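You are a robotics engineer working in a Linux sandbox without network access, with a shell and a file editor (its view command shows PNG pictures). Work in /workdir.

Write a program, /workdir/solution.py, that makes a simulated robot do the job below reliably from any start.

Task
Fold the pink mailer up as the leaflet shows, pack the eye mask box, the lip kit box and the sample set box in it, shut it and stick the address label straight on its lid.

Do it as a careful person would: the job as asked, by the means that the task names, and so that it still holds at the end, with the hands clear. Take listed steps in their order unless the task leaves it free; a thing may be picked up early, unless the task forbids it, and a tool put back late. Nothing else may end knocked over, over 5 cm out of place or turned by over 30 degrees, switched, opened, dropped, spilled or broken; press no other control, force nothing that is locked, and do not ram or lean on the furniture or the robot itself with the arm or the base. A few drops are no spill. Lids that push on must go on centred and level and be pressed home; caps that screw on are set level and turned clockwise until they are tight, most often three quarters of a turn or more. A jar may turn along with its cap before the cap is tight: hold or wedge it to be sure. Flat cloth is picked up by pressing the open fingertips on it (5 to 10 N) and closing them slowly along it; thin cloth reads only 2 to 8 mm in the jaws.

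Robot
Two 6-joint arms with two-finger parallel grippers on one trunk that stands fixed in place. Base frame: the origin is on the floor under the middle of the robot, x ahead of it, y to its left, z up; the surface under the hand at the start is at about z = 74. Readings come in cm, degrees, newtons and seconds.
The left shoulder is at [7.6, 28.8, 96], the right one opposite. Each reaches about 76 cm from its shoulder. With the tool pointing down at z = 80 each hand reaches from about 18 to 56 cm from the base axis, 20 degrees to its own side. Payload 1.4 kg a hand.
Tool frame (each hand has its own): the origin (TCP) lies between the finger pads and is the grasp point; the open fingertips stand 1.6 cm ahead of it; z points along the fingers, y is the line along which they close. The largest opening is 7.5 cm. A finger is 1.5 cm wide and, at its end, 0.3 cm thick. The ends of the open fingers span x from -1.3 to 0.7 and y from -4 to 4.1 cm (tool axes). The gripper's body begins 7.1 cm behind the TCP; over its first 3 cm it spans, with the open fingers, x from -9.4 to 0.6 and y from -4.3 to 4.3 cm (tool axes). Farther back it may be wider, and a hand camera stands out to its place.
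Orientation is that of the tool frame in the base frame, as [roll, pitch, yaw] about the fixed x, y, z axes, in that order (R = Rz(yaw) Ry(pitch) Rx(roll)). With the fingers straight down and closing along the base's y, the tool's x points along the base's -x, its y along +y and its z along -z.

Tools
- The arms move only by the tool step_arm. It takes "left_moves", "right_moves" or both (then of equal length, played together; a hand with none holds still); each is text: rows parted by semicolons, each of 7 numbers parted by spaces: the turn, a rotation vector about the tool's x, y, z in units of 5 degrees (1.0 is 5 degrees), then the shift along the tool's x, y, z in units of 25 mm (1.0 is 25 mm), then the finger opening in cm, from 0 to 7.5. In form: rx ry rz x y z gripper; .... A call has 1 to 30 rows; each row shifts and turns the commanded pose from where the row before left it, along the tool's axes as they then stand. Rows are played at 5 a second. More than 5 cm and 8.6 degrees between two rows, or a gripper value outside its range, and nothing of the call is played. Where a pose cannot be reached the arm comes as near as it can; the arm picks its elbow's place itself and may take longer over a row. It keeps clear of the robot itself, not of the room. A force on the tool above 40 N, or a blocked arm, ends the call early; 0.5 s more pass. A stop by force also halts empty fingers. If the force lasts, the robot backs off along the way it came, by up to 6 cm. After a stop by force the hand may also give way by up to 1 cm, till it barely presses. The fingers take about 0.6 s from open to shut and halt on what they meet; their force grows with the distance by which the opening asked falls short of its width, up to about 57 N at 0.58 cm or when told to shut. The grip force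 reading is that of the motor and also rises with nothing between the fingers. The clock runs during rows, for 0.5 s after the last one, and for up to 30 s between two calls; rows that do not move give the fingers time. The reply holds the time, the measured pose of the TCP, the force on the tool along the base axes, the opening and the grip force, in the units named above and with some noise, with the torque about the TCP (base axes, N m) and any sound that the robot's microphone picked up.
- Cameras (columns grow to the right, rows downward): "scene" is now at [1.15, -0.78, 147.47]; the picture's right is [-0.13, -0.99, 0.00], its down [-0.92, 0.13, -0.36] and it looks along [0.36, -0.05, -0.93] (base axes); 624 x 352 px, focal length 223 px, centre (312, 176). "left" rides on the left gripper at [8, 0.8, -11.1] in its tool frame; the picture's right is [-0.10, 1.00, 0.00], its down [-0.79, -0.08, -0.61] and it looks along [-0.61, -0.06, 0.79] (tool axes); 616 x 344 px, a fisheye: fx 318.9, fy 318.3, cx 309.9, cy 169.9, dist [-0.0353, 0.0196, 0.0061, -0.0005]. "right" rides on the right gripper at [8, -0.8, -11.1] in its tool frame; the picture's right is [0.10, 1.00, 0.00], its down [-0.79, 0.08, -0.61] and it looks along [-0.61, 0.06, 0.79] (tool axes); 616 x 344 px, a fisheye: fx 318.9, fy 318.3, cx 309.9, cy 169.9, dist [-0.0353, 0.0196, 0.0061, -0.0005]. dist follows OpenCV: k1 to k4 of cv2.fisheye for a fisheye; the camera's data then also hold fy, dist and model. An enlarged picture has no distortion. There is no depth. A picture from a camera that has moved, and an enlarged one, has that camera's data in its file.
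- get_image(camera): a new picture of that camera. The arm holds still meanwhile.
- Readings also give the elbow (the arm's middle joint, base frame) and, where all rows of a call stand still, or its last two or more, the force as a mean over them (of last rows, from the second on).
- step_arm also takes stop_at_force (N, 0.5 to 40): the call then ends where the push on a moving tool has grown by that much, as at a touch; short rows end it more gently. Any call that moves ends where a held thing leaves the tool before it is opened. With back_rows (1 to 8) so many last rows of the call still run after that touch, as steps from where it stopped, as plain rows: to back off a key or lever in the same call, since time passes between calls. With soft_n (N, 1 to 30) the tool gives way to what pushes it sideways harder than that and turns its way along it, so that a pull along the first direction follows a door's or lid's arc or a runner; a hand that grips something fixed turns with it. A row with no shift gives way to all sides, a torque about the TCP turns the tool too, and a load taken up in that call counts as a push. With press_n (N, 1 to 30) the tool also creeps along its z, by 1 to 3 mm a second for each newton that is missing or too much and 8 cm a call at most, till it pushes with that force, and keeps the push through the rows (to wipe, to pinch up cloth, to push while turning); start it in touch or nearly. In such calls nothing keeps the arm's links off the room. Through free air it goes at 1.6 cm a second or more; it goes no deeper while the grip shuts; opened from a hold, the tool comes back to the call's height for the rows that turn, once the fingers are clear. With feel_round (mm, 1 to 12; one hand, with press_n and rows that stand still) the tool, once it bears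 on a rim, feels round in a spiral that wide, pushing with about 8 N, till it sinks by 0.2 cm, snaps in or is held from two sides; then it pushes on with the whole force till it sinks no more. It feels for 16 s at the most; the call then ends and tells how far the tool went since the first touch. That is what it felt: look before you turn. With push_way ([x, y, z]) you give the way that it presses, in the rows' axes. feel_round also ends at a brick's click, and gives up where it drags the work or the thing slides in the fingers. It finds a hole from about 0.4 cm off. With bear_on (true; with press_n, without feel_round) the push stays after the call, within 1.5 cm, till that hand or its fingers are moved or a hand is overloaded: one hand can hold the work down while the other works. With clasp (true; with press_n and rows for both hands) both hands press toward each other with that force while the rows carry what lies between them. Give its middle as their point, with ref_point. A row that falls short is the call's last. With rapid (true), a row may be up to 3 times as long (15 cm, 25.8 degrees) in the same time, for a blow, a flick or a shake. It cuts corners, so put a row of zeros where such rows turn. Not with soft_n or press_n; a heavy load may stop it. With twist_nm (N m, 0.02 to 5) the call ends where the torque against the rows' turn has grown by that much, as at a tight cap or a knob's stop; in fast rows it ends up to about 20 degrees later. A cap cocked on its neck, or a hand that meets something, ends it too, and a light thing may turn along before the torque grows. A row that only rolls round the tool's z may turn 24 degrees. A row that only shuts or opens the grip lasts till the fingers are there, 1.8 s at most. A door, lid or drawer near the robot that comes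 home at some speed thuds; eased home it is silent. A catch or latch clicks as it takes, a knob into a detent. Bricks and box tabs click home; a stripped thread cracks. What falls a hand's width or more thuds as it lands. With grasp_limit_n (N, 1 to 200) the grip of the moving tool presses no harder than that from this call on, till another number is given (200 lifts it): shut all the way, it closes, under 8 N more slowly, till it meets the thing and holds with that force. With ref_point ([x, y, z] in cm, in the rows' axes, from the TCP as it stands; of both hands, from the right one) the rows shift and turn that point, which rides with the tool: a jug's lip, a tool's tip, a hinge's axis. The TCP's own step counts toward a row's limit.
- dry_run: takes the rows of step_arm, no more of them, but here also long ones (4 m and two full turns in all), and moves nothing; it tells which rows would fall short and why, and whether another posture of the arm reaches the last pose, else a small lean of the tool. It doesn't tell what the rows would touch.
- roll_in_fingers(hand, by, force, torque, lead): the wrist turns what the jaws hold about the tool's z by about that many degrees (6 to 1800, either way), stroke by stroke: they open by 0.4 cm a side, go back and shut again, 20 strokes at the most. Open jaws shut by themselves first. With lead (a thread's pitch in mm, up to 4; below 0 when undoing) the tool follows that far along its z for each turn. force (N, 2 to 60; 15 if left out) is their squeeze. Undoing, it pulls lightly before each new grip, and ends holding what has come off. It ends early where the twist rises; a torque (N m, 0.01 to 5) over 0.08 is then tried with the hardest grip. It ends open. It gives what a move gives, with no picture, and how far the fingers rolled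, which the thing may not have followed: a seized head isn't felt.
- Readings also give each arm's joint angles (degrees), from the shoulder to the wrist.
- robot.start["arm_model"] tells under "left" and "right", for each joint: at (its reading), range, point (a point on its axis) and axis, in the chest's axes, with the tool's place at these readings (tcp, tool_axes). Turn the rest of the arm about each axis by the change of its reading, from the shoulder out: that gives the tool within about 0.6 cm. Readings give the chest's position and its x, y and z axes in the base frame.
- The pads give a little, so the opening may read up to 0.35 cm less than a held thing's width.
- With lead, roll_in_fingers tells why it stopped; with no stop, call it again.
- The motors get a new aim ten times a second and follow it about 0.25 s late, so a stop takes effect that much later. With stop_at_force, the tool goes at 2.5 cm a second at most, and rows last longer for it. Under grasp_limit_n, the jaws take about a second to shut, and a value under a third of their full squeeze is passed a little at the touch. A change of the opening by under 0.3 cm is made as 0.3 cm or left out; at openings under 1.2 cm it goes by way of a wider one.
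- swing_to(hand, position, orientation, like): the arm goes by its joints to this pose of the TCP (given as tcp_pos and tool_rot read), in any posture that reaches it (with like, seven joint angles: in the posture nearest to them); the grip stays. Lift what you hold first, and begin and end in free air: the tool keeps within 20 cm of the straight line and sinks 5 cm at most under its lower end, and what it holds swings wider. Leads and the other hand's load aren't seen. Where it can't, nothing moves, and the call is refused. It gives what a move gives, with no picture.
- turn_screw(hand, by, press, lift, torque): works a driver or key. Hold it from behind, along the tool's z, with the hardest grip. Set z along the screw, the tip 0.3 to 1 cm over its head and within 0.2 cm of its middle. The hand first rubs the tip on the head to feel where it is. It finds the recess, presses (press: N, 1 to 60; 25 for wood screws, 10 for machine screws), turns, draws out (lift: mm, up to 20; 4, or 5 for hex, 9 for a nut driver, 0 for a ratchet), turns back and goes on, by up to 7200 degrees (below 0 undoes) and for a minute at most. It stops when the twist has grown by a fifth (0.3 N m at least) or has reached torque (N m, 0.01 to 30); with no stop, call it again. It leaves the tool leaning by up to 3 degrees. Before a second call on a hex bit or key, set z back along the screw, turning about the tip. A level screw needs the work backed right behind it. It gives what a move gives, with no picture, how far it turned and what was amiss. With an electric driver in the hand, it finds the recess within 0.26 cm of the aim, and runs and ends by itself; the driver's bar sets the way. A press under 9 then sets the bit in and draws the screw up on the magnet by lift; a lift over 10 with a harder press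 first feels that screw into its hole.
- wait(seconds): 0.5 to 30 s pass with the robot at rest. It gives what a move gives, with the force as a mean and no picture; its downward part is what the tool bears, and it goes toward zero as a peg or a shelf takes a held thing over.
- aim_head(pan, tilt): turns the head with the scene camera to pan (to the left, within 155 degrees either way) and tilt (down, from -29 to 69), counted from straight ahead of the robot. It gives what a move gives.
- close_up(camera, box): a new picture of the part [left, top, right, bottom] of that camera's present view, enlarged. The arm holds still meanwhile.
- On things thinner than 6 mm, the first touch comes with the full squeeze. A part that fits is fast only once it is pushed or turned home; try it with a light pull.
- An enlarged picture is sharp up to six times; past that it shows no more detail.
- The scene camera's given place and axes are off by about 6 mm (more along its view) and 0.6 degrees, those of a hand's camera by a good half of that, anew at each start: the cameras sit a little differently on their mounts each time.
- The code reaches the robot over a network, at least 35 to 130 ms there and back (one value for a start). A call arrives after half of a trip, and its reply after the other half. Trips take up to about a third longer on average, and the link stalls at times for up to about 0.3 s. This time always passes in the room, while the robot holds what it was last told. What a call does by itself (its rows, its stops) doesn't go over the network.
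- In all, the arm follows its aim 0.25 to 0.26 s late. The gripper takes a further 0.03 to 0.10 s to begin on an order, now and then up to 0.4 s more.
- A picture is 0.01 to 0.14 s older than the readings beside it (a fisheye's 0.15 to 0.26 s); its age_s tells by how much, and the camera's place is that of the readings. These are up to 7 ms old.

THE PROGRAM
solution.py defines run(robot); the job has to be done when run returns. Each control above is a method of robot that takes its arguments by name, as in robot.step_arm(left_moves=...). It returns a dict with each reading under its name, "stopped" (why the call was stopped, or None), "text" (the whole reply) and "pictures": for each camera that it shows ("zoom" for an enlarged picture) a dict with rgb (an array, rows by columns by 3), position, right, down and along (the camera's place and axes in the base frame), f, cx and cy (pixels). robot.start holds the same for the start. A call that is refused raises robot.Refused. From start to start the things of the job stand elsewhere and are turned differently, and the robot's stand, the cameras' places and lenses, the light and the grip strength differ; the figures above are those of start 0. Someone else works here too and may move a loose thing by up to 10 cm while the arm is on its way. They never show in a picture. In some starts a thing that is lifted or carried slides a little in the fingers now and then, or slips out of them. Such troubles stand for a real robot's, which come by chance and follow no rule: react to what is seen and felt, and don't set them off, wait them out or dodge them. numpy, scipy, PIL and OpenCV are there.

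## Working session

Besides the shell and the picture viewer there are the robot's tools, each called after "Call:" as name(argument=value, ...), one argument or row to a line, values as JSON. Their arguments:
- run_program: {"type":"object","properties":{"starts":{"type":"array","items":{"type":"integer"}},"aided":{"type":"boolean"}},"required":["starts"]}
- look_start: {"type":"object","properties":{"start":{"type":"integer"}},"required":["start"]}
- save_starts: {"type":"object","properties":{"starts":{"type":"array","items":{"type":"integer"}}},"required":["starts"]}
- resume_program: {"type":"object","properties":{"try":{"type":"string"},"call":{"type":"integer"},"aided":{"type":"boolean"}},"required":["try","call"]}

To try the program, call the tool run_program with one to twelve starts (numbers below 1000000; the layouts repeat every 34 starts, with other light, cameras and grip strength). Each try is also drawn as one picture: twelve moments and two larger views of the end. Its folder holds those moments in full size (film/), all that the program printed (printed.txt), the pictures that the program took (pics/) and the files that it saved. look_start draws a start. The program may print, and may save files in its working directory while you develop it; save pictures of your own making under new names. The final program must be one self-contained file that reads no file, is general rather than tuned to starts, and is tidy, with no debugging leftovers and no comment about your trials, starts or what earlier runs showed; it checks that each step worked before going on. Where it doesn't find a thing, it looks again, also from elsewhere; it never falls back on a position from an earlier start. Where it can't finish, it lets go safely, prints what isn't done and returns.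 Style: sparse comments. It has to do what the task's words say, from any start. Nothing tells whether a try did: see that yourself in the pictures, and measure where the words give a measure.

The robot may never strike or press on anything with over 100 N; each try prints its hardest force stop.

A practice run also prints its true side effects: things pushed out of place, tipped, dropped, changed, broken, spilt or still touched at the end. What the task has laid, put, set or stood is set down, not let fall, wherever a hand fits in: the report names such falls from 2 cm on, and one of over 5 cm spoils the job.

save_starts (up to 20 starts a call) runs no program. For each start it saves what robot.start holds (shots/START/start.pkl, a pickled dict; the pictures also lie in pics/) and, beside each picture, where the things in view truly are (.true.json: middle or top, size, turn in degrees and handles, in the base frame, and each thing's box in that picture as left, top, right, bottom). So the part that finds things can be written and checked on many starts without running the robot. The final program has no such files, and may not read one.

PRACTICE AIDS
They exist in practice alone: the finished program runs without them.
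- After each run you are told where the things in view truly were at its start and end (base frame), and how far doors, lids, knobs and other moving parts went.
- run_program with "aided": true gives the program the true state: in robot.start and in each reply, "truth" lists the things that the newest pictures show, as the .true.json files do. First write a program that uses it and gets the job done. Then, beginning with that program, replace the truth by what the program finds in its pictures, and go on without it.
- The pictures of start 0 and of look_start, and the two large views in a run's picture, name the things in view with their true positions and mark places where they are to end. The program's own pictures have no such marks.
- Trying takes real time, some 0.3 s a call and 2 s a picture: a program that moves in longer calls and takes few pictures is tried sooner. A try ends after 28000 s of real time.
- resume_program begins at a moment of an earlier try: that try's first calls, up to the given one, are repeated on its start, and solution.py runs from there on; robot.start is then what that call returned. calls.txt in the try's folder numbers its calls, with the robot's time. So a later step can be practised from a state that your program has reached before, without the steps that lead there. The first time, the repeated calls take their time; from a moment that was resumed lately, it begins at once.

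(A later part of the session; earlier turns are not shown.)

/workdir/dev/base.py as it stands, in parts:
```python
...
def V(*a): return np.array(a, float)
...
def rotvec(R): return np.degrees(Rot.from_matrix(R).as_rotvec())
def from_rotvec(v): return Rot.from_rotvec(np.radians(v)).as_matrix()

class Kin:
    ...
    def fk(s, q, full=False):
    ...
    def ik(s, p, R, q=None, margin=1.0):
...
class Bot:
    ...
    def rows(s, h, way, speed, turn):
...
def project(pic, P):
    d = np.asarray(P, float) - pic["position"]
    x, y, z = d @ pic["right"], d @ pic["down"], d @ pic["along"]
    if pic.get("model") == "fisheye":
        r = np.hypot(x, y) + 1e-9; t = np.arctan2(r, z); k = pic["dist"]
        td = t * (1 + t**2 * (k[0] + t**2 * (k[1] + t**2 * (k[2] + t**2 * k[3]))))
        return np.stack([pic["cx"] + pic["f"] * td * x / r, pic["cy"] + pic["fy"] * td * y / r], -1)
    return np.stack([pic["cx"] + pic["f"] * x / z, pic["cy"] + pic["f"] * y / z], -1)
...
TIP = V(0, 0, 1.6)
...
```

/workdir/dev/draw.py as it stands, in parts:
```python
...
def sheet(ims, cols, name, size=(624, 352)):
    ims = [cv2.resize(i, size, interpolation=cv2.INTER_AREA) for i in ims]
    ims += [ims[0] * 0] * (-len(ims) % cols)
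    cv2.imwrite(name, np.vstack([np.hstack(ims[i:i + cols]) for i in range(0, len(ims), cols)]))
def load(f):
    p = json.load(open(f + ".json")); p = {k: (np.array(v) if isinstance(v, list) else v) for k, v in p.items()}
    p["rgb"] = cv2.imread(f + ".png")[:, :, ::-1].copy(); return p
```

View /workdir/m1.png

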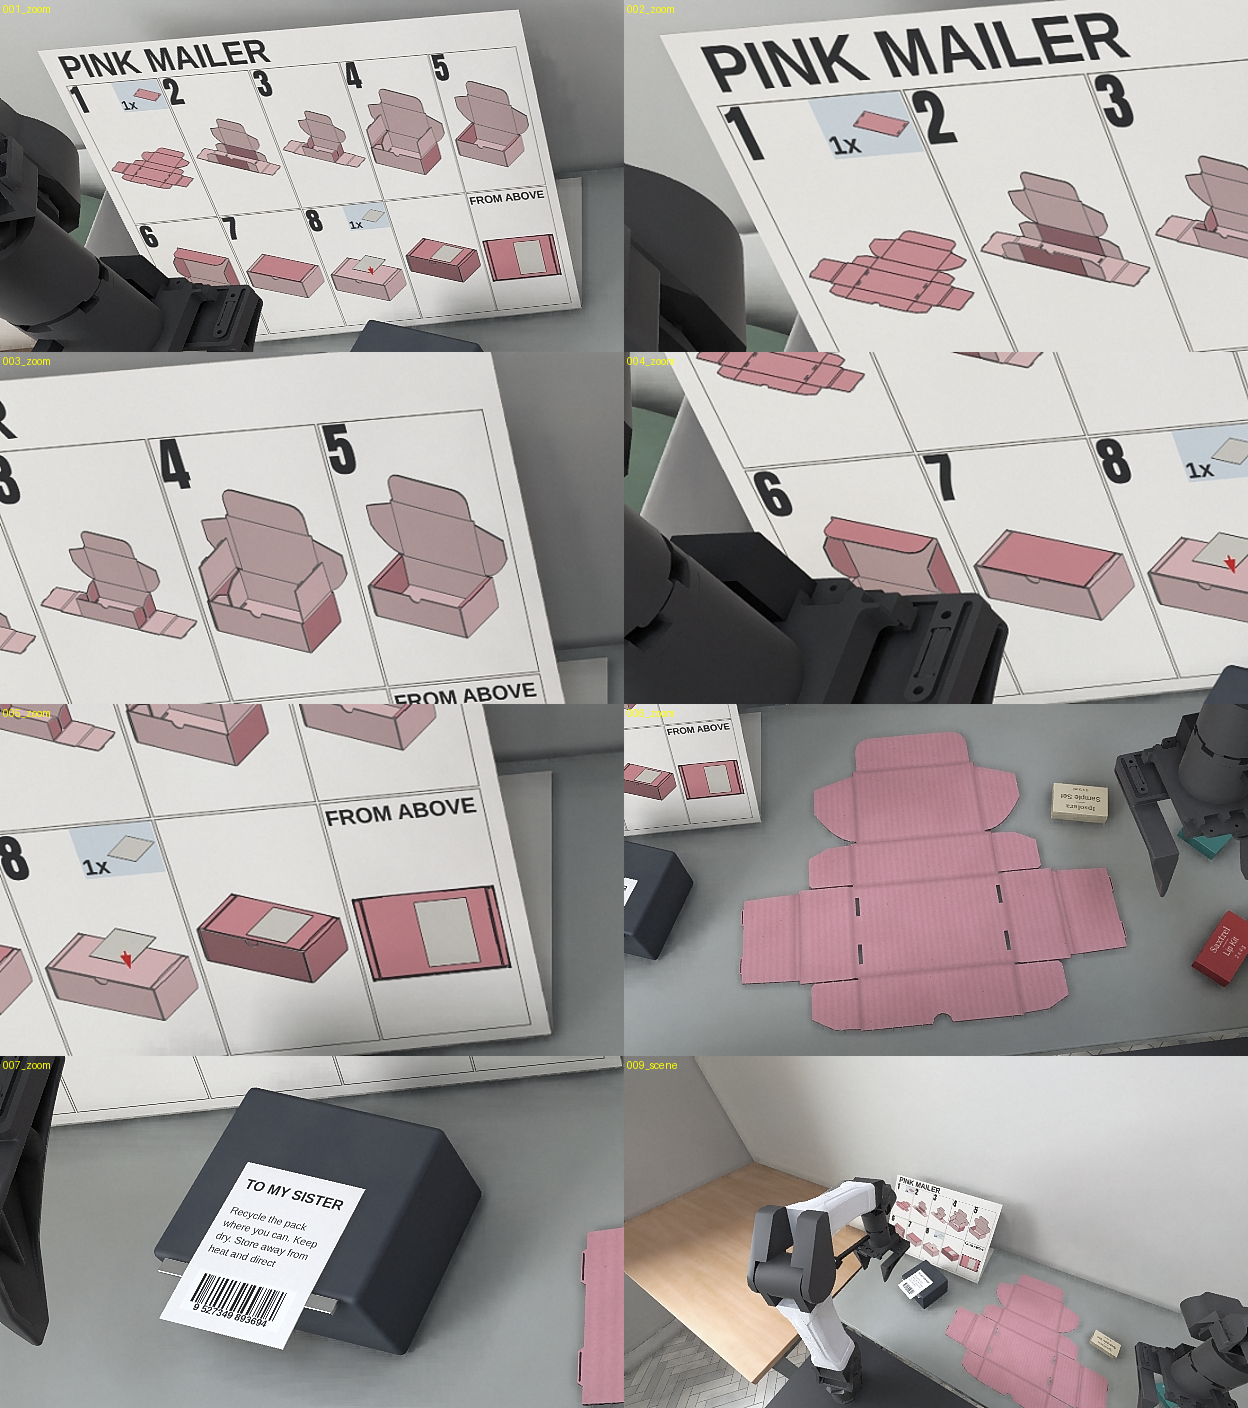

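```bash
cd /workdir; cat dev/t.py | head -70; python3 -c "
import pickle
d=pickle.load(open('dev/calfit.pkl','rb')); print(type(d), len(d)); 
x=d if not isinstance(d,dict) else list(d.items())
print(str(x[0])[:900])
s,o=pickle.load(open('runs/015_start13/cal.pkl','rb')); print(s.keys()); print(s['arm_model']['right']); print(o[0]['text']); print({k:v for k,v in o[0]['pic'].items() if k!='rgb'})
"
```

```text
for f in ('base',): exec(open(f'dev/{f}.py').read())
np.set_printoptions(suppress=True,linewidth=200,precision=2)
res=pickle.load(open('dev/calfit.pkl','rb'))
for s,(am,R0,t0,out) in res.items():
  for h in ('right','left'):
    K=Kin(am[h]); E=[];prev=None; D=[]
    for o in out:
        if o['h']!=h: continue
        Rm,tm=o['m']; p,R=o['pose']
        Q=R0@Rm.T; pt=Q@(p-tm)+t0; Rt=Q@R
        q=np.array(o['q'])[K.USE]
        qr,_=K.ik(p,R,q); qt,_=K.ik(pt,Rt,q); qc,_=K.ik(*o['cmd'],q)
        e=pt+Rt@TIP-p-R@TIP; E.append(np.r_[e,rotvec(Q)]); D.append(qt-qr)
        if s==13 and h=='right': print(q.round(0),'| read-cmd',(qr-qc).round(1),'| true-read',(qt-qr).round(1),'| tip',e, 'NOTE' if 'out of reach' in o['text'] else '')
    E=np.array(E); D=np.array(D); print(s,h,'mean',E.mean(0),'sd',E.std(0),'\n    joint mean',D.mean(0),'sd',D.std(0), 'fk-read',(K.fk(q)[0]-p))
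<class 'dict'> 2
(13, ({'left': {'at': [-24.03, 5.92, 0.0, 100.0, 74.61, 90.9, -23.84], 'range': [[-148.0, 173.0], [-88.0, 118.0], [0.0, 0.0], [2.0, 175.0], [-88.0, 88.0], [2.0, 178.0], [-118.0, 118.0]], 'point': [[6.0, 30.0, -4.09], [7.83, 30.81, 0.0], [7.83, 30.81, 0.0], [10.31, 31.92, 26.26], [33.34, 42.18, 25.31], [36.88, 43.77, 17.87], [33.22, 42.19, 14.38]], 'axis': [[0.0, 0.0, -1.0], [-0.4072, 0.9134, 0.0], [0.0, 0.0, 0.0], [-0.4072, 0.9134, 0.0], [-0.4072, 0.9134, 0.0], [0.9133, 0.4072, -0.0093], [0.0148, -0.0105, 0.9998]], 'slides': [False, False, False, False, False, False, False], 'tcp': [28.63, 42.32, 1.35], 'tool_axes': [[-0.9999, -0.0033, 0.0148], [-0.0031, 0.9999, 0.0105], [-0.0148, 0.0105, -0.9998]]}, 'right': {'at': [-42.13, 4.39, 0.0, 90.67, 84.39, 91.0, -41.92], 'range': [[-148.0, 173.0], [-88.0, 118.0], [0.0, 0.0], [2.0, 175.0], [-88.0, 88.0], [2.0, 178.0], [-118.0, 118.0]], 'point': 
dict_keys(['stopped', 'text', 'time_s', 'left_tcp_pos', 'left_tool_rot', 'left_contact_force', 'left_torque', 'left_opening', 'left_gripper_force', 'left_joint angles', 'left_elbow', 'right_tcp_pos', 'right_tool_rot', 'right_contact_force', 'right_torque', 'right_opening', 'right_gripper_force', 'right_joint angles', 'right_elbow', 'chest position', 'chest axes', 'head pan, tilt', 'truth', 'pictures', 'arm_model'])
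{'at': [-42.13, 4.39, 0.0, 90.67, 84.39, 91.0, -41.92], 'range': [[-148.0, 173.0], [-88.0, 118.0], [0.0, 0.0], [2.0, 175.0], [-88.0, 88.0], [2.0, 178.0], [-118.0, 118.0]], 'point': [[6.0, -30.0, -4.09], [7.48, -31.34, 0.0], [7.48, -31.34, 0.0], [8.98, -32.69, 26.32], [27.47, -49.42, 30.14], [30.45, -52.12, 22.78], [27.51, -49.54, 19.21]], 'axis': [[0.0, 0.0, 1.0], [0.6708, 0.7416, 0.0], [0.0, 0.0, 0.0], [0.6708, 0.7416, 0.0], [0.6708, 0.7416, 0.0], [-0.7416, 0.6708, -0.0097], [-0.0045, -0.0194, -0.9998]], 'slides': [False, False, False, False, False, False, False], 'tcp': [23.05, -49.78, 6.13], 'tool_axes': [[-1.0, 0.0038, 0.0044], [0.0037, 0.9998, -0.0194], [-0.0045, -0.0194, -0.9998]]}
time_s: 6.0
left_tcp_pos: [29.84, 40.26, 99.95]
left_tool_rot: [179.5, 0.1, -180.0]
left_contact_force: [-1.7, 0.0, 0.0]
left_mean force: [-1.04, -0.3, -0.88]
left_torque: [0.02, -0.01, -0.02]
left_opening: 7.5
left_gripper_force: 0.1
left_joint angles: [-19.7, 6.0, 0.0, 93.9, 79.9, 90.4, -19.7]
left_elbow: [10.5, 31.59, 122.28]
right_tcp_pos: [52.24, -4.98, 80.67]
right_tool_rot: [-175.7, 13.6, -92.4]
right_contact_force: [-2.3, -0.9, 0.9]
right_mean force: [-3.66, -2.08, -0.17]
right_torque: [-0.02, -0.02, -0.02]
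right_opening: 7.5
right_gripper_force: 0.1
right_joint angles: [29.5, 62.0, 0.0, 49.3, 57.8, 80.8, -56.8]
right_elbow: [28.01, -17.49, 108.4]
right joints allow a turn about the tool's z of: [180.0, -60.0]
chest position: [-0.01, -0.0, 96.0]
chest axes: [[1.0, 0.0, 0.0], [0.0, 1.0, 0.0], [0.0, 0.0, 1.0]]
head pan, tilt: [8.2, 64.6]
{'position': array([ 51.78, -15.46,  89.69]), 'right': array([-0.9947, -0.0364, -0.0959]), 'down': array([-0.0974,  0.6271,  0.7728]), 'along': array([ 0.032 ,  0.7781, -0.6274]), 'f': 318.9, 'cx': 309.9, 'cy': 169.9, 'fy': 318.3, 'dist': array([-0.0353,  0.0196,  0.0061, -0.0005]), 'model': 'fisheye', 'age_s': 0.184}
```

```bash
cd /workdir; cat > dev/t.py <<'EOF'
for f in ('base',): exec(open(f'dev/{f}.py').read())
from scipy.optimize import least_squares
np.set_printoptions(suppress=True,linewidth=200,precision=2)
res=pickle.load(open('dev/calfit.pkl','rb'))
def grav(K,q):
    p,R,pts,axs=K.fk(q,True)
    # point masses: upper arm, forearm, wrist, hand
    ms=[((pts[1]+pts[2])/2,1,0.9),((pts[2]+pts[3])/2,2,1.2),(pts[4],3,0.4),(p+R@V(-2,0,-11),5,0.9)]
    t=np.zeros(6)
    for c,k,m in ms:
        for j in range(k+1): t[j]+=axs[j]@np.cross(c-pts[j],V(0,0,-9.8*m))/100
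    return t
for s,(am,R0,t0,out) in res.items():
  for h in ('right','left'):
    K=Kin(am[h]); rows=[]; prev=None
    for o in out:
        if o['h']!=h: continue
        Rm,tm=o['m']; p,R=o['pose']
        Q=R0@Rm.T; pt=Q@(p-tm)+t0; Rt=Q@R
        q=np.array(o['q'])[K.USE]
        qr,_=K.ik(p,R,q); qc,_=K.ik(*o['cmd'],q); qt,_=K.ik(pt,Rt,q)
        rows.append((qr,qc,pt,Rt,grav(K,qr),qt,'out of reach' in o['text']))
    if s==13 and h=='right':
        for i,r in enumerate(rows): print(r[0].round(0),'rd-cmd',r[0]-r[1],'true-rd',r[5]-r[0],'g',r[4],r[6])
    for name in ('off','off+g','off+g+sg','off+g+sg+dir'):
        def model(x,r):
            d=x[:6].copy()
            if 'g' in name: d+=x[12:18]*r[4]
            if 'sg' in name: d+=x[18:24]*np.tanh(r[4]/0.1)
            if 'dir' in name: d+=x[24:30]*np.clip(r[0]-r[1],-1,1)
            p,R=K.fk(r[0]+d); R2=R@from_rotvec(x[9:12])
            return p+R@x[6:9],R2
        def f(x,prior=True):
            e=[]
            for r in rows:
                p,R=model(x,r); e.append(np.r_[(p+R@TIP-r[2]-r[3]@TIP),rotvec(R@r[3].T)*0.3])
            e=np.array(e)
            return np.r_[e.ravel()/0.15,x/np.r_[[2]*6,[0.3]*3,[0.4]*3,[1]*18]] if prior else e
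        x=least_squares(f,np.zeros(30)).x; e=f(x,False)
        print(s,h,name,'sd',e.std(0)*[1,1,1,3.3,3.3,3.3],'\n     off',x[:6],'cam',x[6:12],'g',x[12:18],'sg',x[18:24],'dir',x[24:])
EOF
python3 dev/t.py
```

```text
[ 29.  62.  49.  58.  81. -57.] rd-cmd [-0.28  0.55 -1.83  0.51  0.51  0.16] true-rd [ 0.33  0.64  0.16 -2.15 -0.3   0.81] g [ 0.   11.71  4.97  0.32 -0.09  0.02] False
[ 36.  21. 116.  21. 116.  55.] rd-cmd [-0.18  0.84 -0.33 -0.49 -0.17 -0.25] true-rd [-1.   -0.45  1.59 -3.36 -0.98  0.06] g [ 0.    7.27  4.5   0.57 -0.06 -0.01] False
[ 32.  22. 114.  21.  74.  40.] rd-cmd [ 0.05 -0.54  0.29  0.07  0.43  0.06] true-rd [-0.19  0.67  1.19 -3.66 -0.66  0.5 ] g [ 0.    7.35  4.48  0.52  0.25 -0.09] False
[ 33.  21. 110.  28.  87.  40.] rd-cmd [-0.32  0.69  0.41 -0.14 -0.5  -0.18] true-rd [-0.63  0.37  1.57 -3.9  -0.76  0.34] g [ 0.    7.45  4.73  0.53  0.15 -0.06] False
[ 33.  21. 109.  28.  88.  40.] rd-cmd [ 0.1   0.4   0.29 -0.08  0.39  0.22] true-rd [-0.38  0.33  1.65 -3.95 -0.71  0.34] g [ 0.    7.44  4.75  0.54  0.14 -0.06] False
[ 32.  21. 109.  28.  87.  40.] rd-cmd [-0.55  0.37 -0.45  0.09 -0.7  -0.54] true-rd [-0.54  0.31  1.47 -3.69 -0.69  0.45] g [ 0.    7.47  4.79  0.55  0.15 -0.06] False
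[ 29.  36.  83.  48.  91. -80.] rd-cmd [ 0.4  -0.35 -0.41  0.07 -0.53  0.43] true-rd [ 1.29 -0.11  1.65 -3.27  0.15  1.95] g [ 0.    9.48  4.97  0.43 -0.21  0.05] False
[27. 47. 66. 59. 93. 44.] rd-cmd [ 0.23  0.95 -0.1   0.26  0.3  -0.26] true-rd [ 0.19 -0.55  2.42 -3.42  0.08  1.22] g [ 0.   10.38  4.84  0.2   0.12 -0.01] False
[ 25.  36. 108.  -3.  93. -11.] rd-cmd [ 0.28  0.59 -0.21  0.48  0.45  0.36] true-rd [ 0.45  0.44 -1.08 -0.43  0.01  1.09] g [ 0.    8.94  4.47  0.87 -0.05  0.03] False
[ 28.  21. 119.  18.  60.  18.] rd-cmd [-0.31  0.65 -0.32 -0.46  0.66 -0.19] true-rd [ 0.13  1.01  0.36 -3.21 -0.34  0.96] g [ 0.    6.98  4.27  0.47  0.28 -0.12] False
[ 29.  20. 120.  17.  60.  19.] rd-cmd [ 0.59  0.37  0.39 -1.07  0.93  0.78] true-rd [ 0.41  1.08  0.26 -3.14 -0.34  0.99] g [ 0.    6.93  4.26  0.48  0.28 -0.12] False
[ 28.  21. 119.  19.  59.  19.] rd-cmd [ 0.04  0.38 -0.34  0.39 -0.12  0.08] true-rd [ 0.17  1.02  0.34 -3.2  -0.35  1.  ] g [ 0.    6.95  4.27  0.46  0.29 -0.12] False
[ 49.  18. 116.  24. 120.  -8.] rd-cmd [-0.33 -0.67 -0.46  0.6  -0.54  0.46] true-rd [-0.43  0.99 -0.62 -1.9  -0.68  0.71] g [ 0.    6.84  4.52  0.47 -0.26  0.11] False
[ 50.  36.  89.  41. 102. -49.] rd-cmd [-0.31 -0.57  0.5  -0.47  0.41  0.34] true-rd [ 0.32  0.73  0.48 -2.57 -0.15  1.3 ] g [ 0.    9.23  4.75  0.36 -0.25  0.07] False
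[38. 47. 79. 38. 85. 24.] rd-cmd [ 0.16 -0.59 -0.56  0.76  0.49 -0.21] true-rd [ 0.    0.45  0.93 -3.02 -0.33  0.73] g [ 0.   10.32  4.73  0.38  0.12 -0.04] False
[ 35.  16. 120.   9.  83. -38.] rd-cmd [ 0.24  1.03 -0.17  0.02  0.51  0.37] true-rd [ 0.54  0.86 -1.01 -0.94 -0.3   0.82] g [ 0.    6.93  4.81  0.82 -0.06  0.06] False
[ 34.  15. 120.  10.  82. -39.] rd-cmd [-0.34  0.32  0.18  0.13 -0.45 -0.4 ] true-rd [ 0.23  0.78 -1.02 -0.86 -0.45  0.79] g [ 0.    6.86  4.83  0.83 -0.05  0.06] False
[ 35.  16. 119.   9.  83. -38.] rd-cmd [ 0.52  0.61 -0.56  0.09  0.68  0.61] true-rd [ 0.55  0.86 -1.11 -0.86 -0.28  0.86] g [ 0.    6.92  4.86  0.84 -0.06  0.06] False
[ 40.  16. 127.   8.  95.   1.] rd-cmd [-0.08 -0.15 -0.31  0.36 -0.37 -0.05] true-rd [-0.17  1.15 -0.47 -2.23 -0.52  0.84] g [ 0.    6.38  4.32  0.66 -0.03  0.01] False
[32. 45. 70. 45. 95. -8.] rd-cmd [ 0.24 -0.42  0.05 -0.42 -0.3   0.5 ] true-rd [ 0.17  1.07 -0.86 -1.47 -0.65  0.75] g [ 0.   10.42  5.05  0.45 -0.07  0.03] False
[47. 47. 74. 45. 95. 30.] rd-cmd [-0.31 -1.1  -0.26  0.28  0.36 -0.4 ] true-rd [-0.39  0.4   1.17 -3.23 -0.33  0.74] g [ 0.   10.4   4.84  0.34  0.07 -0.01] False
[ 11.  30. 101.  28.  75.  42.] rd-cmd [ 0.16  0.56  0.44 -0.15  0.42 -0.33] true-rd [ 0.36 -0.43  1.2  -2.32  0.24  1.13] g [ 0.    8.48  4.72  0.51  0.25 -0.09] False
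[ 11.  28. 101.  28.  75.  43.] rd-cmd [ 0.19 -0.78  0.86 -0.92  0.43  0.31] true-rd [ 0.36 -0.48  1.28 -2.52  0.24  1.11] g [ 0.    8.39  4.79  0.55  0.24 -0.09] False
[ 11.  30. 100.  29.  75.  43.] rd-cmd [-0.13  0.61 -0.11  0.31  0.19 -0.14] true-rd [-0.02 -0.42  1.18 -2.32  0.14  1.16] g [ 0.    8.5   4.74  0.51  0.25 -0.09] False
[ 43.  41.  88.  16. 117.  16.] rd-cmd [ 0.01 -0.25  0.09  0.77 -0.16  0.43] true-rd [-1.06 -0.34  1.15 -3.01 -1.76 -0.32] g [ 0.   10.02  4.99  0.76 -0.15  0.04] False
[ 30.  63.  44.  54.  69. -14.] rd-cmd [ 0.45 -0.82 -0.06 -0.12  0.83  0.49] true-rd [ 0.43  0.95 -0.63 -1.59 -0.31  0.8 ] g [ 0.   11.89  5.1   0.41  0.13 -0.05] False
[32. 42. 84. 48. 83. 38.] rd-cmd [-0.43  1.02 -0.2  -0.62 -0.34 -0.16] true-rd [-0.55  0.08  2.   -3.82 -0.6   0.55] g [ 0.    9.6   4.46  0.13  0.19 -0.03] False
[ 32.  27. 103.  34.  93.  13.] rd-cmd [-0.25  0.93 -0.02  0.04 -0.2   0.38] true-rd [-0.15  0.59  0.57 -2.84 -0.43  1.06] g [ 0.    8.04  4.57  0.34  0.02 -0.  ] False
[ 32.  25. 104.  34.  93.  12.] rd-cmd [-0.12 -0.7   1.07 -0.83 -0.1  -0.07] true-rd [-0.15  0.54  0.57 -2.83 -0.4   1.01] g [ 0.    7.9   4.62  0.38  0.01 -0.  ] False
[ 33.  27. 103.  34.  94.  13.] rd-cmd [0.38 1.14 0.21 0.01 0.77 0.53] true-rd [ 0.12  0.54  0.76 -3.   -0.31  1.02] g [0.   8.04 4.54 0.33 0.01 0.  ] False
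[ 21.  19. 113.  39.  90.  72.] rd-cmd [ 0.24  0.86 -0.41 -0.57  0.39 -0.25] true-rd [-0.5  -0.58  3.25 -5.11 -0.5   0.33] g [ 0.    6.94  4.49  0.33  0.2  -0.03] False
[ 50.  30.  95.  20. 105.  41.] rd-cmd [-0.09 -0.57  0.98  0.35 -0.2   0.71] true-rd [-0.73 -0.11  1.55 -3.35 -1.13  0.14] g [ 0.    9.05  5.2   0.82  0.   -0.04] False
13 right off sd [0.15 0.16 0.18 0.26 0.21 0.25] 
     off [ 0.32 -0.6   1.26 -2.05 -0.15  1.02] cam [-0.39 -0.2   0.53 -0.26 -0.13  0.07] g [0. 0. 0. 0. 0. 0.] sg [0. 0. 0. 0. 0. 0.] dir [0. 0. 0. 0. 0. 0.]
13 right off+g sd [0.12 0.15 0.17 0.24 0.2  0.25] 
     off [ 0.34 -1.7   0.26 -2.13 -0.15  1.05] cam [-0.38 -0.21  0.68 -0.22  0.08  0.07] g [ 0.    0.07  0.29 -0.12  0.59 -0.12] sg [0. 0. 0. 0. 0. 0.] dir [0. 0. 0. 0. 0. 0.]
13 right off+g+sg sd [0.13 0.15 0.17 0.24 0.19 0.25] 
     off [ 0.34 -1.39  0.21 -1.77 -0.15  1.04] cam [-0.37 -0.21  0.69 -0.22  0.11  0.07] g [-0.    0.08  0.3  -0.09  0.38  0.05] sg [-0.   -0.35  0.05 -0.41  0.07 -0.08] dir [0. 0. 0. 0. 0. 0.]
13 right off+g+sg+dir sd [0.11 0.12 0.17 0.23 0.2  0.22] 
     off [ 0.32 -1.2   0.16 -1.69 -0.18  1.04] cam [-0.36 -0.21  0.62 -0.22  0.08  0.07] g [ 0.    0.06  0.3  -0.22  0.48  0.02] sg [-0.   -0.3   0.04 -0.47  0.01 -0.06] dir [ 0.51 -0.    0.01  0.07  0.15 -0.06]
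13 left off sd [0.14 0.22 0.19 0.18 0.15 0.25] 
     off [-0.75  0.42  0.01  0.26 -0.87 -2.06] cam [-0.11 -0.48  0.04  0.21 -0.11  0.15] g [0. 0. 0. 0. 0. 0.] sg [0. 0. 0. 0. 0. 0.] dir [0. 0. 0. 0. 0. 0.]
13 left off+g sd [0.12 0.22 0.18 0.18 0.14 0.25] 
     off [-0.75  1.07 -1.15  0.22 -0.88 -2.07] cam [-0.1  -0.46  0.06  0.17 -0.12  0.15] g [ 0.   -0.07  0.24  0.33 -0.39  0.29] sg [0. 0. 0. 0. 0. 0.] dir [0. 0. 0. 0. 0. 0.]
13 left off+g+sg sd [0.12 0.22 0.18 0.19 0.14 0.25] 
     off [-0.74  0.93 -1.05  0.02 -0.87 -2.06] cam [-0.1  -0.46  0.06  0.19 -0.13  0.15] g [ 0.   -0.08  0.27  0.04 -0.33  0.04] sg [ 0.    0.23 -0.26  0.35 -0.02  0.14] dir [0. 0. 0. 0. 0. 0.]
13 left off+g+sg+dir sd [0.08 0.16 0.18 0.19 0.13 0.23] 
     off [-0.8   1.08 -1.15 -0.   -0.89 -2.06] cam [-0.17 -0.49 -0.04  0.2  -0.18  0.15] g [-0.   -0.09  0.32 -0.28 -0.06 -0.01] sg [ 0.    0.27 -0.29  0.29 -0.04 -0.07] dir [0.78 0.03 0.01 0.14 0.21 0.24]
15 right off sd [0.15 0.15 0.19 0.25 0.17 0.23] 
     off [ 0.57 -0.47  1.07 -1.38  1.06  3.28] cam [ 0.   -0.11  0.06 -0.12  0.01  0.15] g [0. 0. 0. 0. 0. 0.] sg [0. 0. 0. 0. 0. 0.] dir [0. 0. 0. 0. 0. 0.]
15 right off+g sd [0.12 0.14 0.19 0.22 0.15 0.23] 
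     off [ 0.59 -1.49  0.18 -1.49  1.05  3.3 ] cam [ 0.01 -0.12  0.21 -0.07  0.19  0.15] g [0.   0.07 0.26 0.04 0.46 0.03] sg [0. 0. 0. 0. 0. 0.] dir [0. 0. 0. 0. 0. 0.]
15 right off+g+sg sd [0.12 0.14 0.18 0.22 0.15 0.23] 
     off [ 0.59 -1.23  0.14 -1.2   1.05  3.3 ] cam [ 0.02 -0.12  0.22 -0.07  0.21  0.15] g [-0.    0.07  0.26  0.08  0.2   0.05] sg [-0.   -0.31  0.04 -0.32  0.08 -0.02] dir [0. 0. 0. 0. 0. 0.]
15 right off+g+sg+dir sd [0.1  0.11 0.19 0.2  0.15 0.19] 
     off [ 0.5  -1.26  0.03 -1.22  1.01  3.3 ] cam [-0.   -0.13  0.22 -0.06  0.19  0.15] g [0.   0.08 0.29 0.03 0.11 0.05] sg [-0.   -0.32  0.01 -0.27  0.07 -0.02] dir [ 0.52  0.04  0.02  0.05  0.15 -0.01]
15 left off sd [0.15 0.22 0.14 0.22 0.23 0.23] 
     off [-1.46  0.87 -1.2   2.59 -0.79  1.88] cam [ 0.2   0.02  0.06  0.22  0.11 -0.08] g [0. 0. 0. 0. 0. 0.] sg [0. 0. 0. 0. 0. 0.] dir [0. 0. 0. 0. 0. 0.]
15 left off+g sd [0.11 0.21 0.1  0.27 0.25 0.22] 
     off [-1.44  1.47 -2.62  2.44 -0.83  1.87] cam [ 0.21  0.06  0.08  0.12  0.09 -0.08] g [ 0.   -0.07  0.31  0.65 -0.37 -0.02] sg [0. 0. 0. 0. 0. 0.] dir [0. 0. 0. 0. 0. 0.]
15 left off+g+sg sd [0.11 0.21 0.1  0.27 0.25 0.22] 
     off [-1.44  1.2  -2.13  2.42 -0.82  1.87] cam [ 0.21  0.06  0.07  0.12  0.08 -0.08] g [-0.   -0.07  0.32  0.6  -0.32  0.03] sg [ 0.    0.3  -0.53  0.04 -0.02 -0.03] dir [0. 0. 0. 0. 0. 0.]
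15 left off+g+sg+dir sd [0.09 0.17 0.08 0.28 0.24 0.19] 
     off [-1.48  1.   -2.13  2.44 -0.87  1.84] cam [ 0.2   0.07  0.08  0.08  0.06 -0.08] g [ 0.   -0.05  0.31  0.33 -0.23  0.02] sg [-0.    0.25 -0.53  0.18 -0.05 -0.06] dir [0.69 0.13 0.06 0.19 0.12 0.14]
```

```bash
cd /workdir; cat > dev/t.py <<'EOF'
for f in ('base',): exec(open(f'dev/{f}.py').read())
from scipy.optimize import least_squares
np.set_printoptions(suppress=True,linewidth=200,precision=2)
res=pickle.load(open('dev/calfit.pkl','rb'))
def grav(K,q):
    p,R,pts,axs=K.fk(q,True)
    ms=[((pts[1]+pts[2])/2,1,0.9),((pts[2]+pts[3])/2,2,1.2),(pts[4],3,0.4),(p+R@V(0,0,-11),5,0.9)]
    t=np.zeros(6)
    for c,k,m in ms:
        for j in range(k+1): t[j]+=axs[j]@np.cross(c-pts[j],V(0,0,-9.8*m))/100
    return t
D=[]
for s,(am,R0,t0,out) in res.items():
  for h in ('right','left'):
    K=Kin(am[h]); rows=[]
    for o in out:
        if o['h']!=h: continue
        Rm,tm=o['m']; p,R=o['pose']
        Q=R0@Rm.T; pt=Q@(p-tm)+t0; Rt=Q@R
        q=np.array(o['q'])[K.USE]
        qr,_=K.ik(p,R,q); qc,_=K.ik(*o['cmd'],q)
        p,R,pts,axs=K.fk(qr,True)
        J=np.r_[np.cross(axs,p+R@TIP-pts).T*np.pi/180,axs.T]
        e=np.r_[pt+Rt@TIP-p-R@TIP,rotvec(Rt@R.T)]
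        rows.append((qr,qc,p+R@TIP,R,grav(K,qr),J,e))
    D.append((s,h,t0,rows))
def skew(v): return np.array([[0,-v[2],v[1]],[v[2],0,-v[0]],[-v[1],v[0],0]])
def run(feats):
    cols={}; A=[]; y=[]; pri={}
    for s,h,t0,rows in D:
        for qr,qc,p,R,g,J,e in rows:
            c={}
            def add(n,M,sd):
                M=np.atleast_2d(M); sd=np.broadcast_to(sd,M.shape[1])
                for i in range(M.shape[1]): c[n+(i,)]=M[:,i]; pri[n+(i,)]=sd[i]
            rigid=lambda o,RR=np.eye(3): np.block([[RR,-skew(p-o)@RR*np.pi/180],[np.zeros((3,3)),RR]])
            add(('off',s,h),J,2); add(('cam',s,h),rigid(p+R@V(8,0,-12.7),R),[.3]*3+[.4]*3)
            add(('blank',s),rigid(t0)[:,[0,1,5]],[.05,.05,.4])
            if 'g' in feats: add(('g',),J*g,1)
            if 'gs' in feats: add(('gs',s,h),J*g,.1)
            if 'sg' in feats: add(('sg',),J*np.tanh(g/0.1),1)
            if 'dir' in feats: add(('dir',),J*np.clip(qr-qc,-1,1),1)
            if 'base' in feats: add(('base',s,h),rigid(V(6,30 if h=='left' else -30,92)),[.3]*3+[.4]*3)
            if 'lin' in feats: add(('lin',s,h),J*(qr-V(30,30,90,30,90,0))/100,1)
            A.append(c); y.append(e)
    names=list(pri); idx={n:i for i,n in enumerate(names)}
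    M=np.zeros((len(A),6,len(names)))
    for k,c in enumerate(A):
        for n,v in c.items(): M[k,:,idx[n]]=v
    w=1/V(.1,.1,.1,.25,.25,.25); y=np.array(y)
    Mw=(M*w[None,:,None]).reshape(-1,len(names)); x=np.linalg.solve(Mw.T@Mw+np.diag([pri[n]**-2 for n in names]),Mw.T@(y*w).ravel())
    r=y-M@x; print(feats,'sd',r.std(0))
    out={}
    for n,v in zip(names,x): out.setdefault(n[:-1],[]).append(v)
    return out
for f in ([],['g'],['g','sg'],['g','dir'],['g','sg','dir'],['g','sg','dir','base'],['g','sg','dir','gs'],['g','sg','dir','lin']):
    o=run(f)
    if f==['g','sg','dir'] or 'base' in f:
        for k,v in o.items(): print('   ',k,np.array(v))
for s,h,t0,rows in D:
    d=np.array([r[0]-r[1] for r in rows]); print(s,h,'mean',d.mean(0),'abs',np.median(np.abs(d-d.mean(0)),0))
EOF
python3 dev/t.py
```

```text
Traceback (most recent call last):
  File "/workdir/dev/t.py", line 57, in <module>
    o=run(f)
  File "/workdir/dev/t.py", line 51, in run
    Mw=(M*w[None,:,None]).reshape(-1,len(names)); x=np.linalg.solve(Mw.T@Mw+np.diag([pri[n]**-2 for n in names]),Mw.T@(y*w).ravel())
                                                                                     ~~~~~~^^~~
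ValueError: Integers to negative integer powers are not allowed.
```

```bash
cd /workdir; sed -i 's/pri\[n\]\*\*-2 /float(pri[n])**-2 /' dev/t.py; python3 dev/t.py
```

```text
[] sd [0.14 0.17 0.17 0.22 0.17 0.24]
['g'] sd [0.12 0.17 0.17 0.21 0.17 0.24]
['g', 'sg'] sd [0.12 0.17 0.17 0.21 0.17 0.23]
['g', 'dir'] sd [0.1  0.13 0.17 0.2  0.16 0.21]
['g', 'sg', 'dir'] sd [0.1  0.13 0.17 0.2  0.17 0.21]
    ('off', 13, 'right') [ 0.45 -0.63  0.16 -2.23 -0.19  0.79]
    ('cam', 13, 'right') [-0.37 -0.26  0.58 -0.28  0.13  0.13]
    ('blank', 13) [-0.02 -0.11 -0.32]
    ('g',) [ 0.    0.03  0.29 -0.06  0.27  0.82]
    ('sg',) [ 0.   -0.26 -0.35  0.14  0.03 -0.18]
    ('dir',) [0.6  0.04 0.   0.09 0.15 0.1 ]
    ('off', 13, 'left') [-0.96  0.1  -0.6   0.05 -0.9  -1.84]
    ('cam', 13, 'left') [-0.08 -0.42  0.11  0.18 -0.    0.24]
    ('off', 15, 'right') [ 0.83 -0.71  0.3  -1.65  1.03  3.08]
    ('cam', 15, 'right') [-0.03 -0.15  0.12 -0.18  0.24  0.18]
    ('blank', 15) [ 0.2  -0.17 -0.56]
    ('off', 15, 'left') [-1.51  0.21 -1.27  2.39 -0.81  2.35]
    ('cam', 15, 'left') [ 0.2   0.08  0.12  0.08  0.19 -0.12]
['g', 'sg', 'dir', 'base'] sd [0.09 0.1  0.1  0.21 0.16 0.18]
    ('off', 13, 'right') [ 0.12 -1.02  0.15 -1.74 -0.85  0.92]
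    ('cam', 13, 'right') [-0.4  -0.29  0.67 -0.28  0.21  0.15]
    ('blank', 13) [ 0.   -0.01 -0.12]
    ('g',) [ 0.    0.09  0.15  0.25  0.49 -0.32]
    ('sg',) [ 0.   -0.65 -0.01  0.03  0.    0.02]
    ('dir',) [0.55 0.08 0.05 0.07 0.15 0.11]
    ('base', 13, 'right') [-0.22 -0.01 -0.2  -0.61 -0.37  0.  ]
    ('off', 13, 'left') [-0.94  0.06 -0.09  0.45 -2.07 -1.77]
    ('cam', 13, 'left') [-0.08 -0.36 -0.07  0.15 -0.02  0.21]
    ('base', 13, 'left') [ 0.23 -0.22 -0.52  0.59 -1.29  0.04]
    ('off', 15, 'right') [ 0.67 -0.81  0.15 -1.03  0.29  3.58]
    ('cam', 15, 'right') [-0.06 -0.18  0.2  -0.11  0.33  0.21]
    ('blank', 15) [ 0.02 -0.01 -0.18]
    ('base', 15, 'right') [ 0.04 -0.23 -0.3  -0.47 -0.8   0.03]
    ('off', 15, 'left') [-0.9  -0.84 -0.25  2.6  -1.16  2.59]
    ('cam', 15, 'left') [ 0.17  0.12 -0.04  0.01  0.2  -0.15]
    ('base', 15, 'left') [ 0.74 -0.07 -0.47  0.27 -0.25  0.04]
['g', 'sg', 'dir', 'gs'] sd [0.1  0.13 0.16 0.2  0.17 0.21]
['g', 'sg', 'dir', 'lin'] sd [0.08 0.1  0.16 0.19 0.17 0.24]
13 right mean [ 0.01  0.17 -0.04 -0.02  0.14  0.12] abs [0.25 0.63 0.31 0.38 0.34 0.31]
13 left mean [ 0.04  0.42 -0.35  0.37  0.07 -0.09] abs [0.27 0.85 0.48 0.67 0.34 0.39]
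15 right mean [ 0.19 -0.07  0.45 -0.24  0.21  0.16] abs [0.24 0.87 0.57 0.58 0.55 0.52]
15 left mean [ 0.04  0.08  0.24 -0.1   0.1   0.04] abs [0.25 0.78 0.58 0.59 0.59 0.54]
```

```bash
cd /workdir
cat > dev/t.py <<'EOF'
for f in ('base','model','fit','draw'): exec(open(f'dev/{f}.py').read())
ims=[]
for s in (13,15):
    st,o=pickle.load(open(f'runs/015_start{s}/cal.pkl','rb'))
    for i in (0,1,32,33):
        pic=o[i]['pic']; p,R=o[i]['pose']; im=np.ascontiguousarray(pic['rgb'][:,:,::-1]); im=cv2.resize(im,None,fx=2,fy=2)
        g=float([l for l in o[i]['text'].split('\n') if l.startswith(o[i]['h']+'_opening')][0].split(':')[1])
        for k in (1,-1):
            P=np.array([p+R@V(x,k*g/2,z) for x,z in ((0.6,-5),(0.6,1.6),(-0.5,1.6),(-2,0))])
            cv2.polylines(im,[np.round(project(pic,P)*2).astype(np.int32)],False,(0,255,0),1)
        ims.append(im)
sheet(ims,2,'m1.png',(780,436))
EOF
python3 dev/t.py
```

```text
(no output)
```

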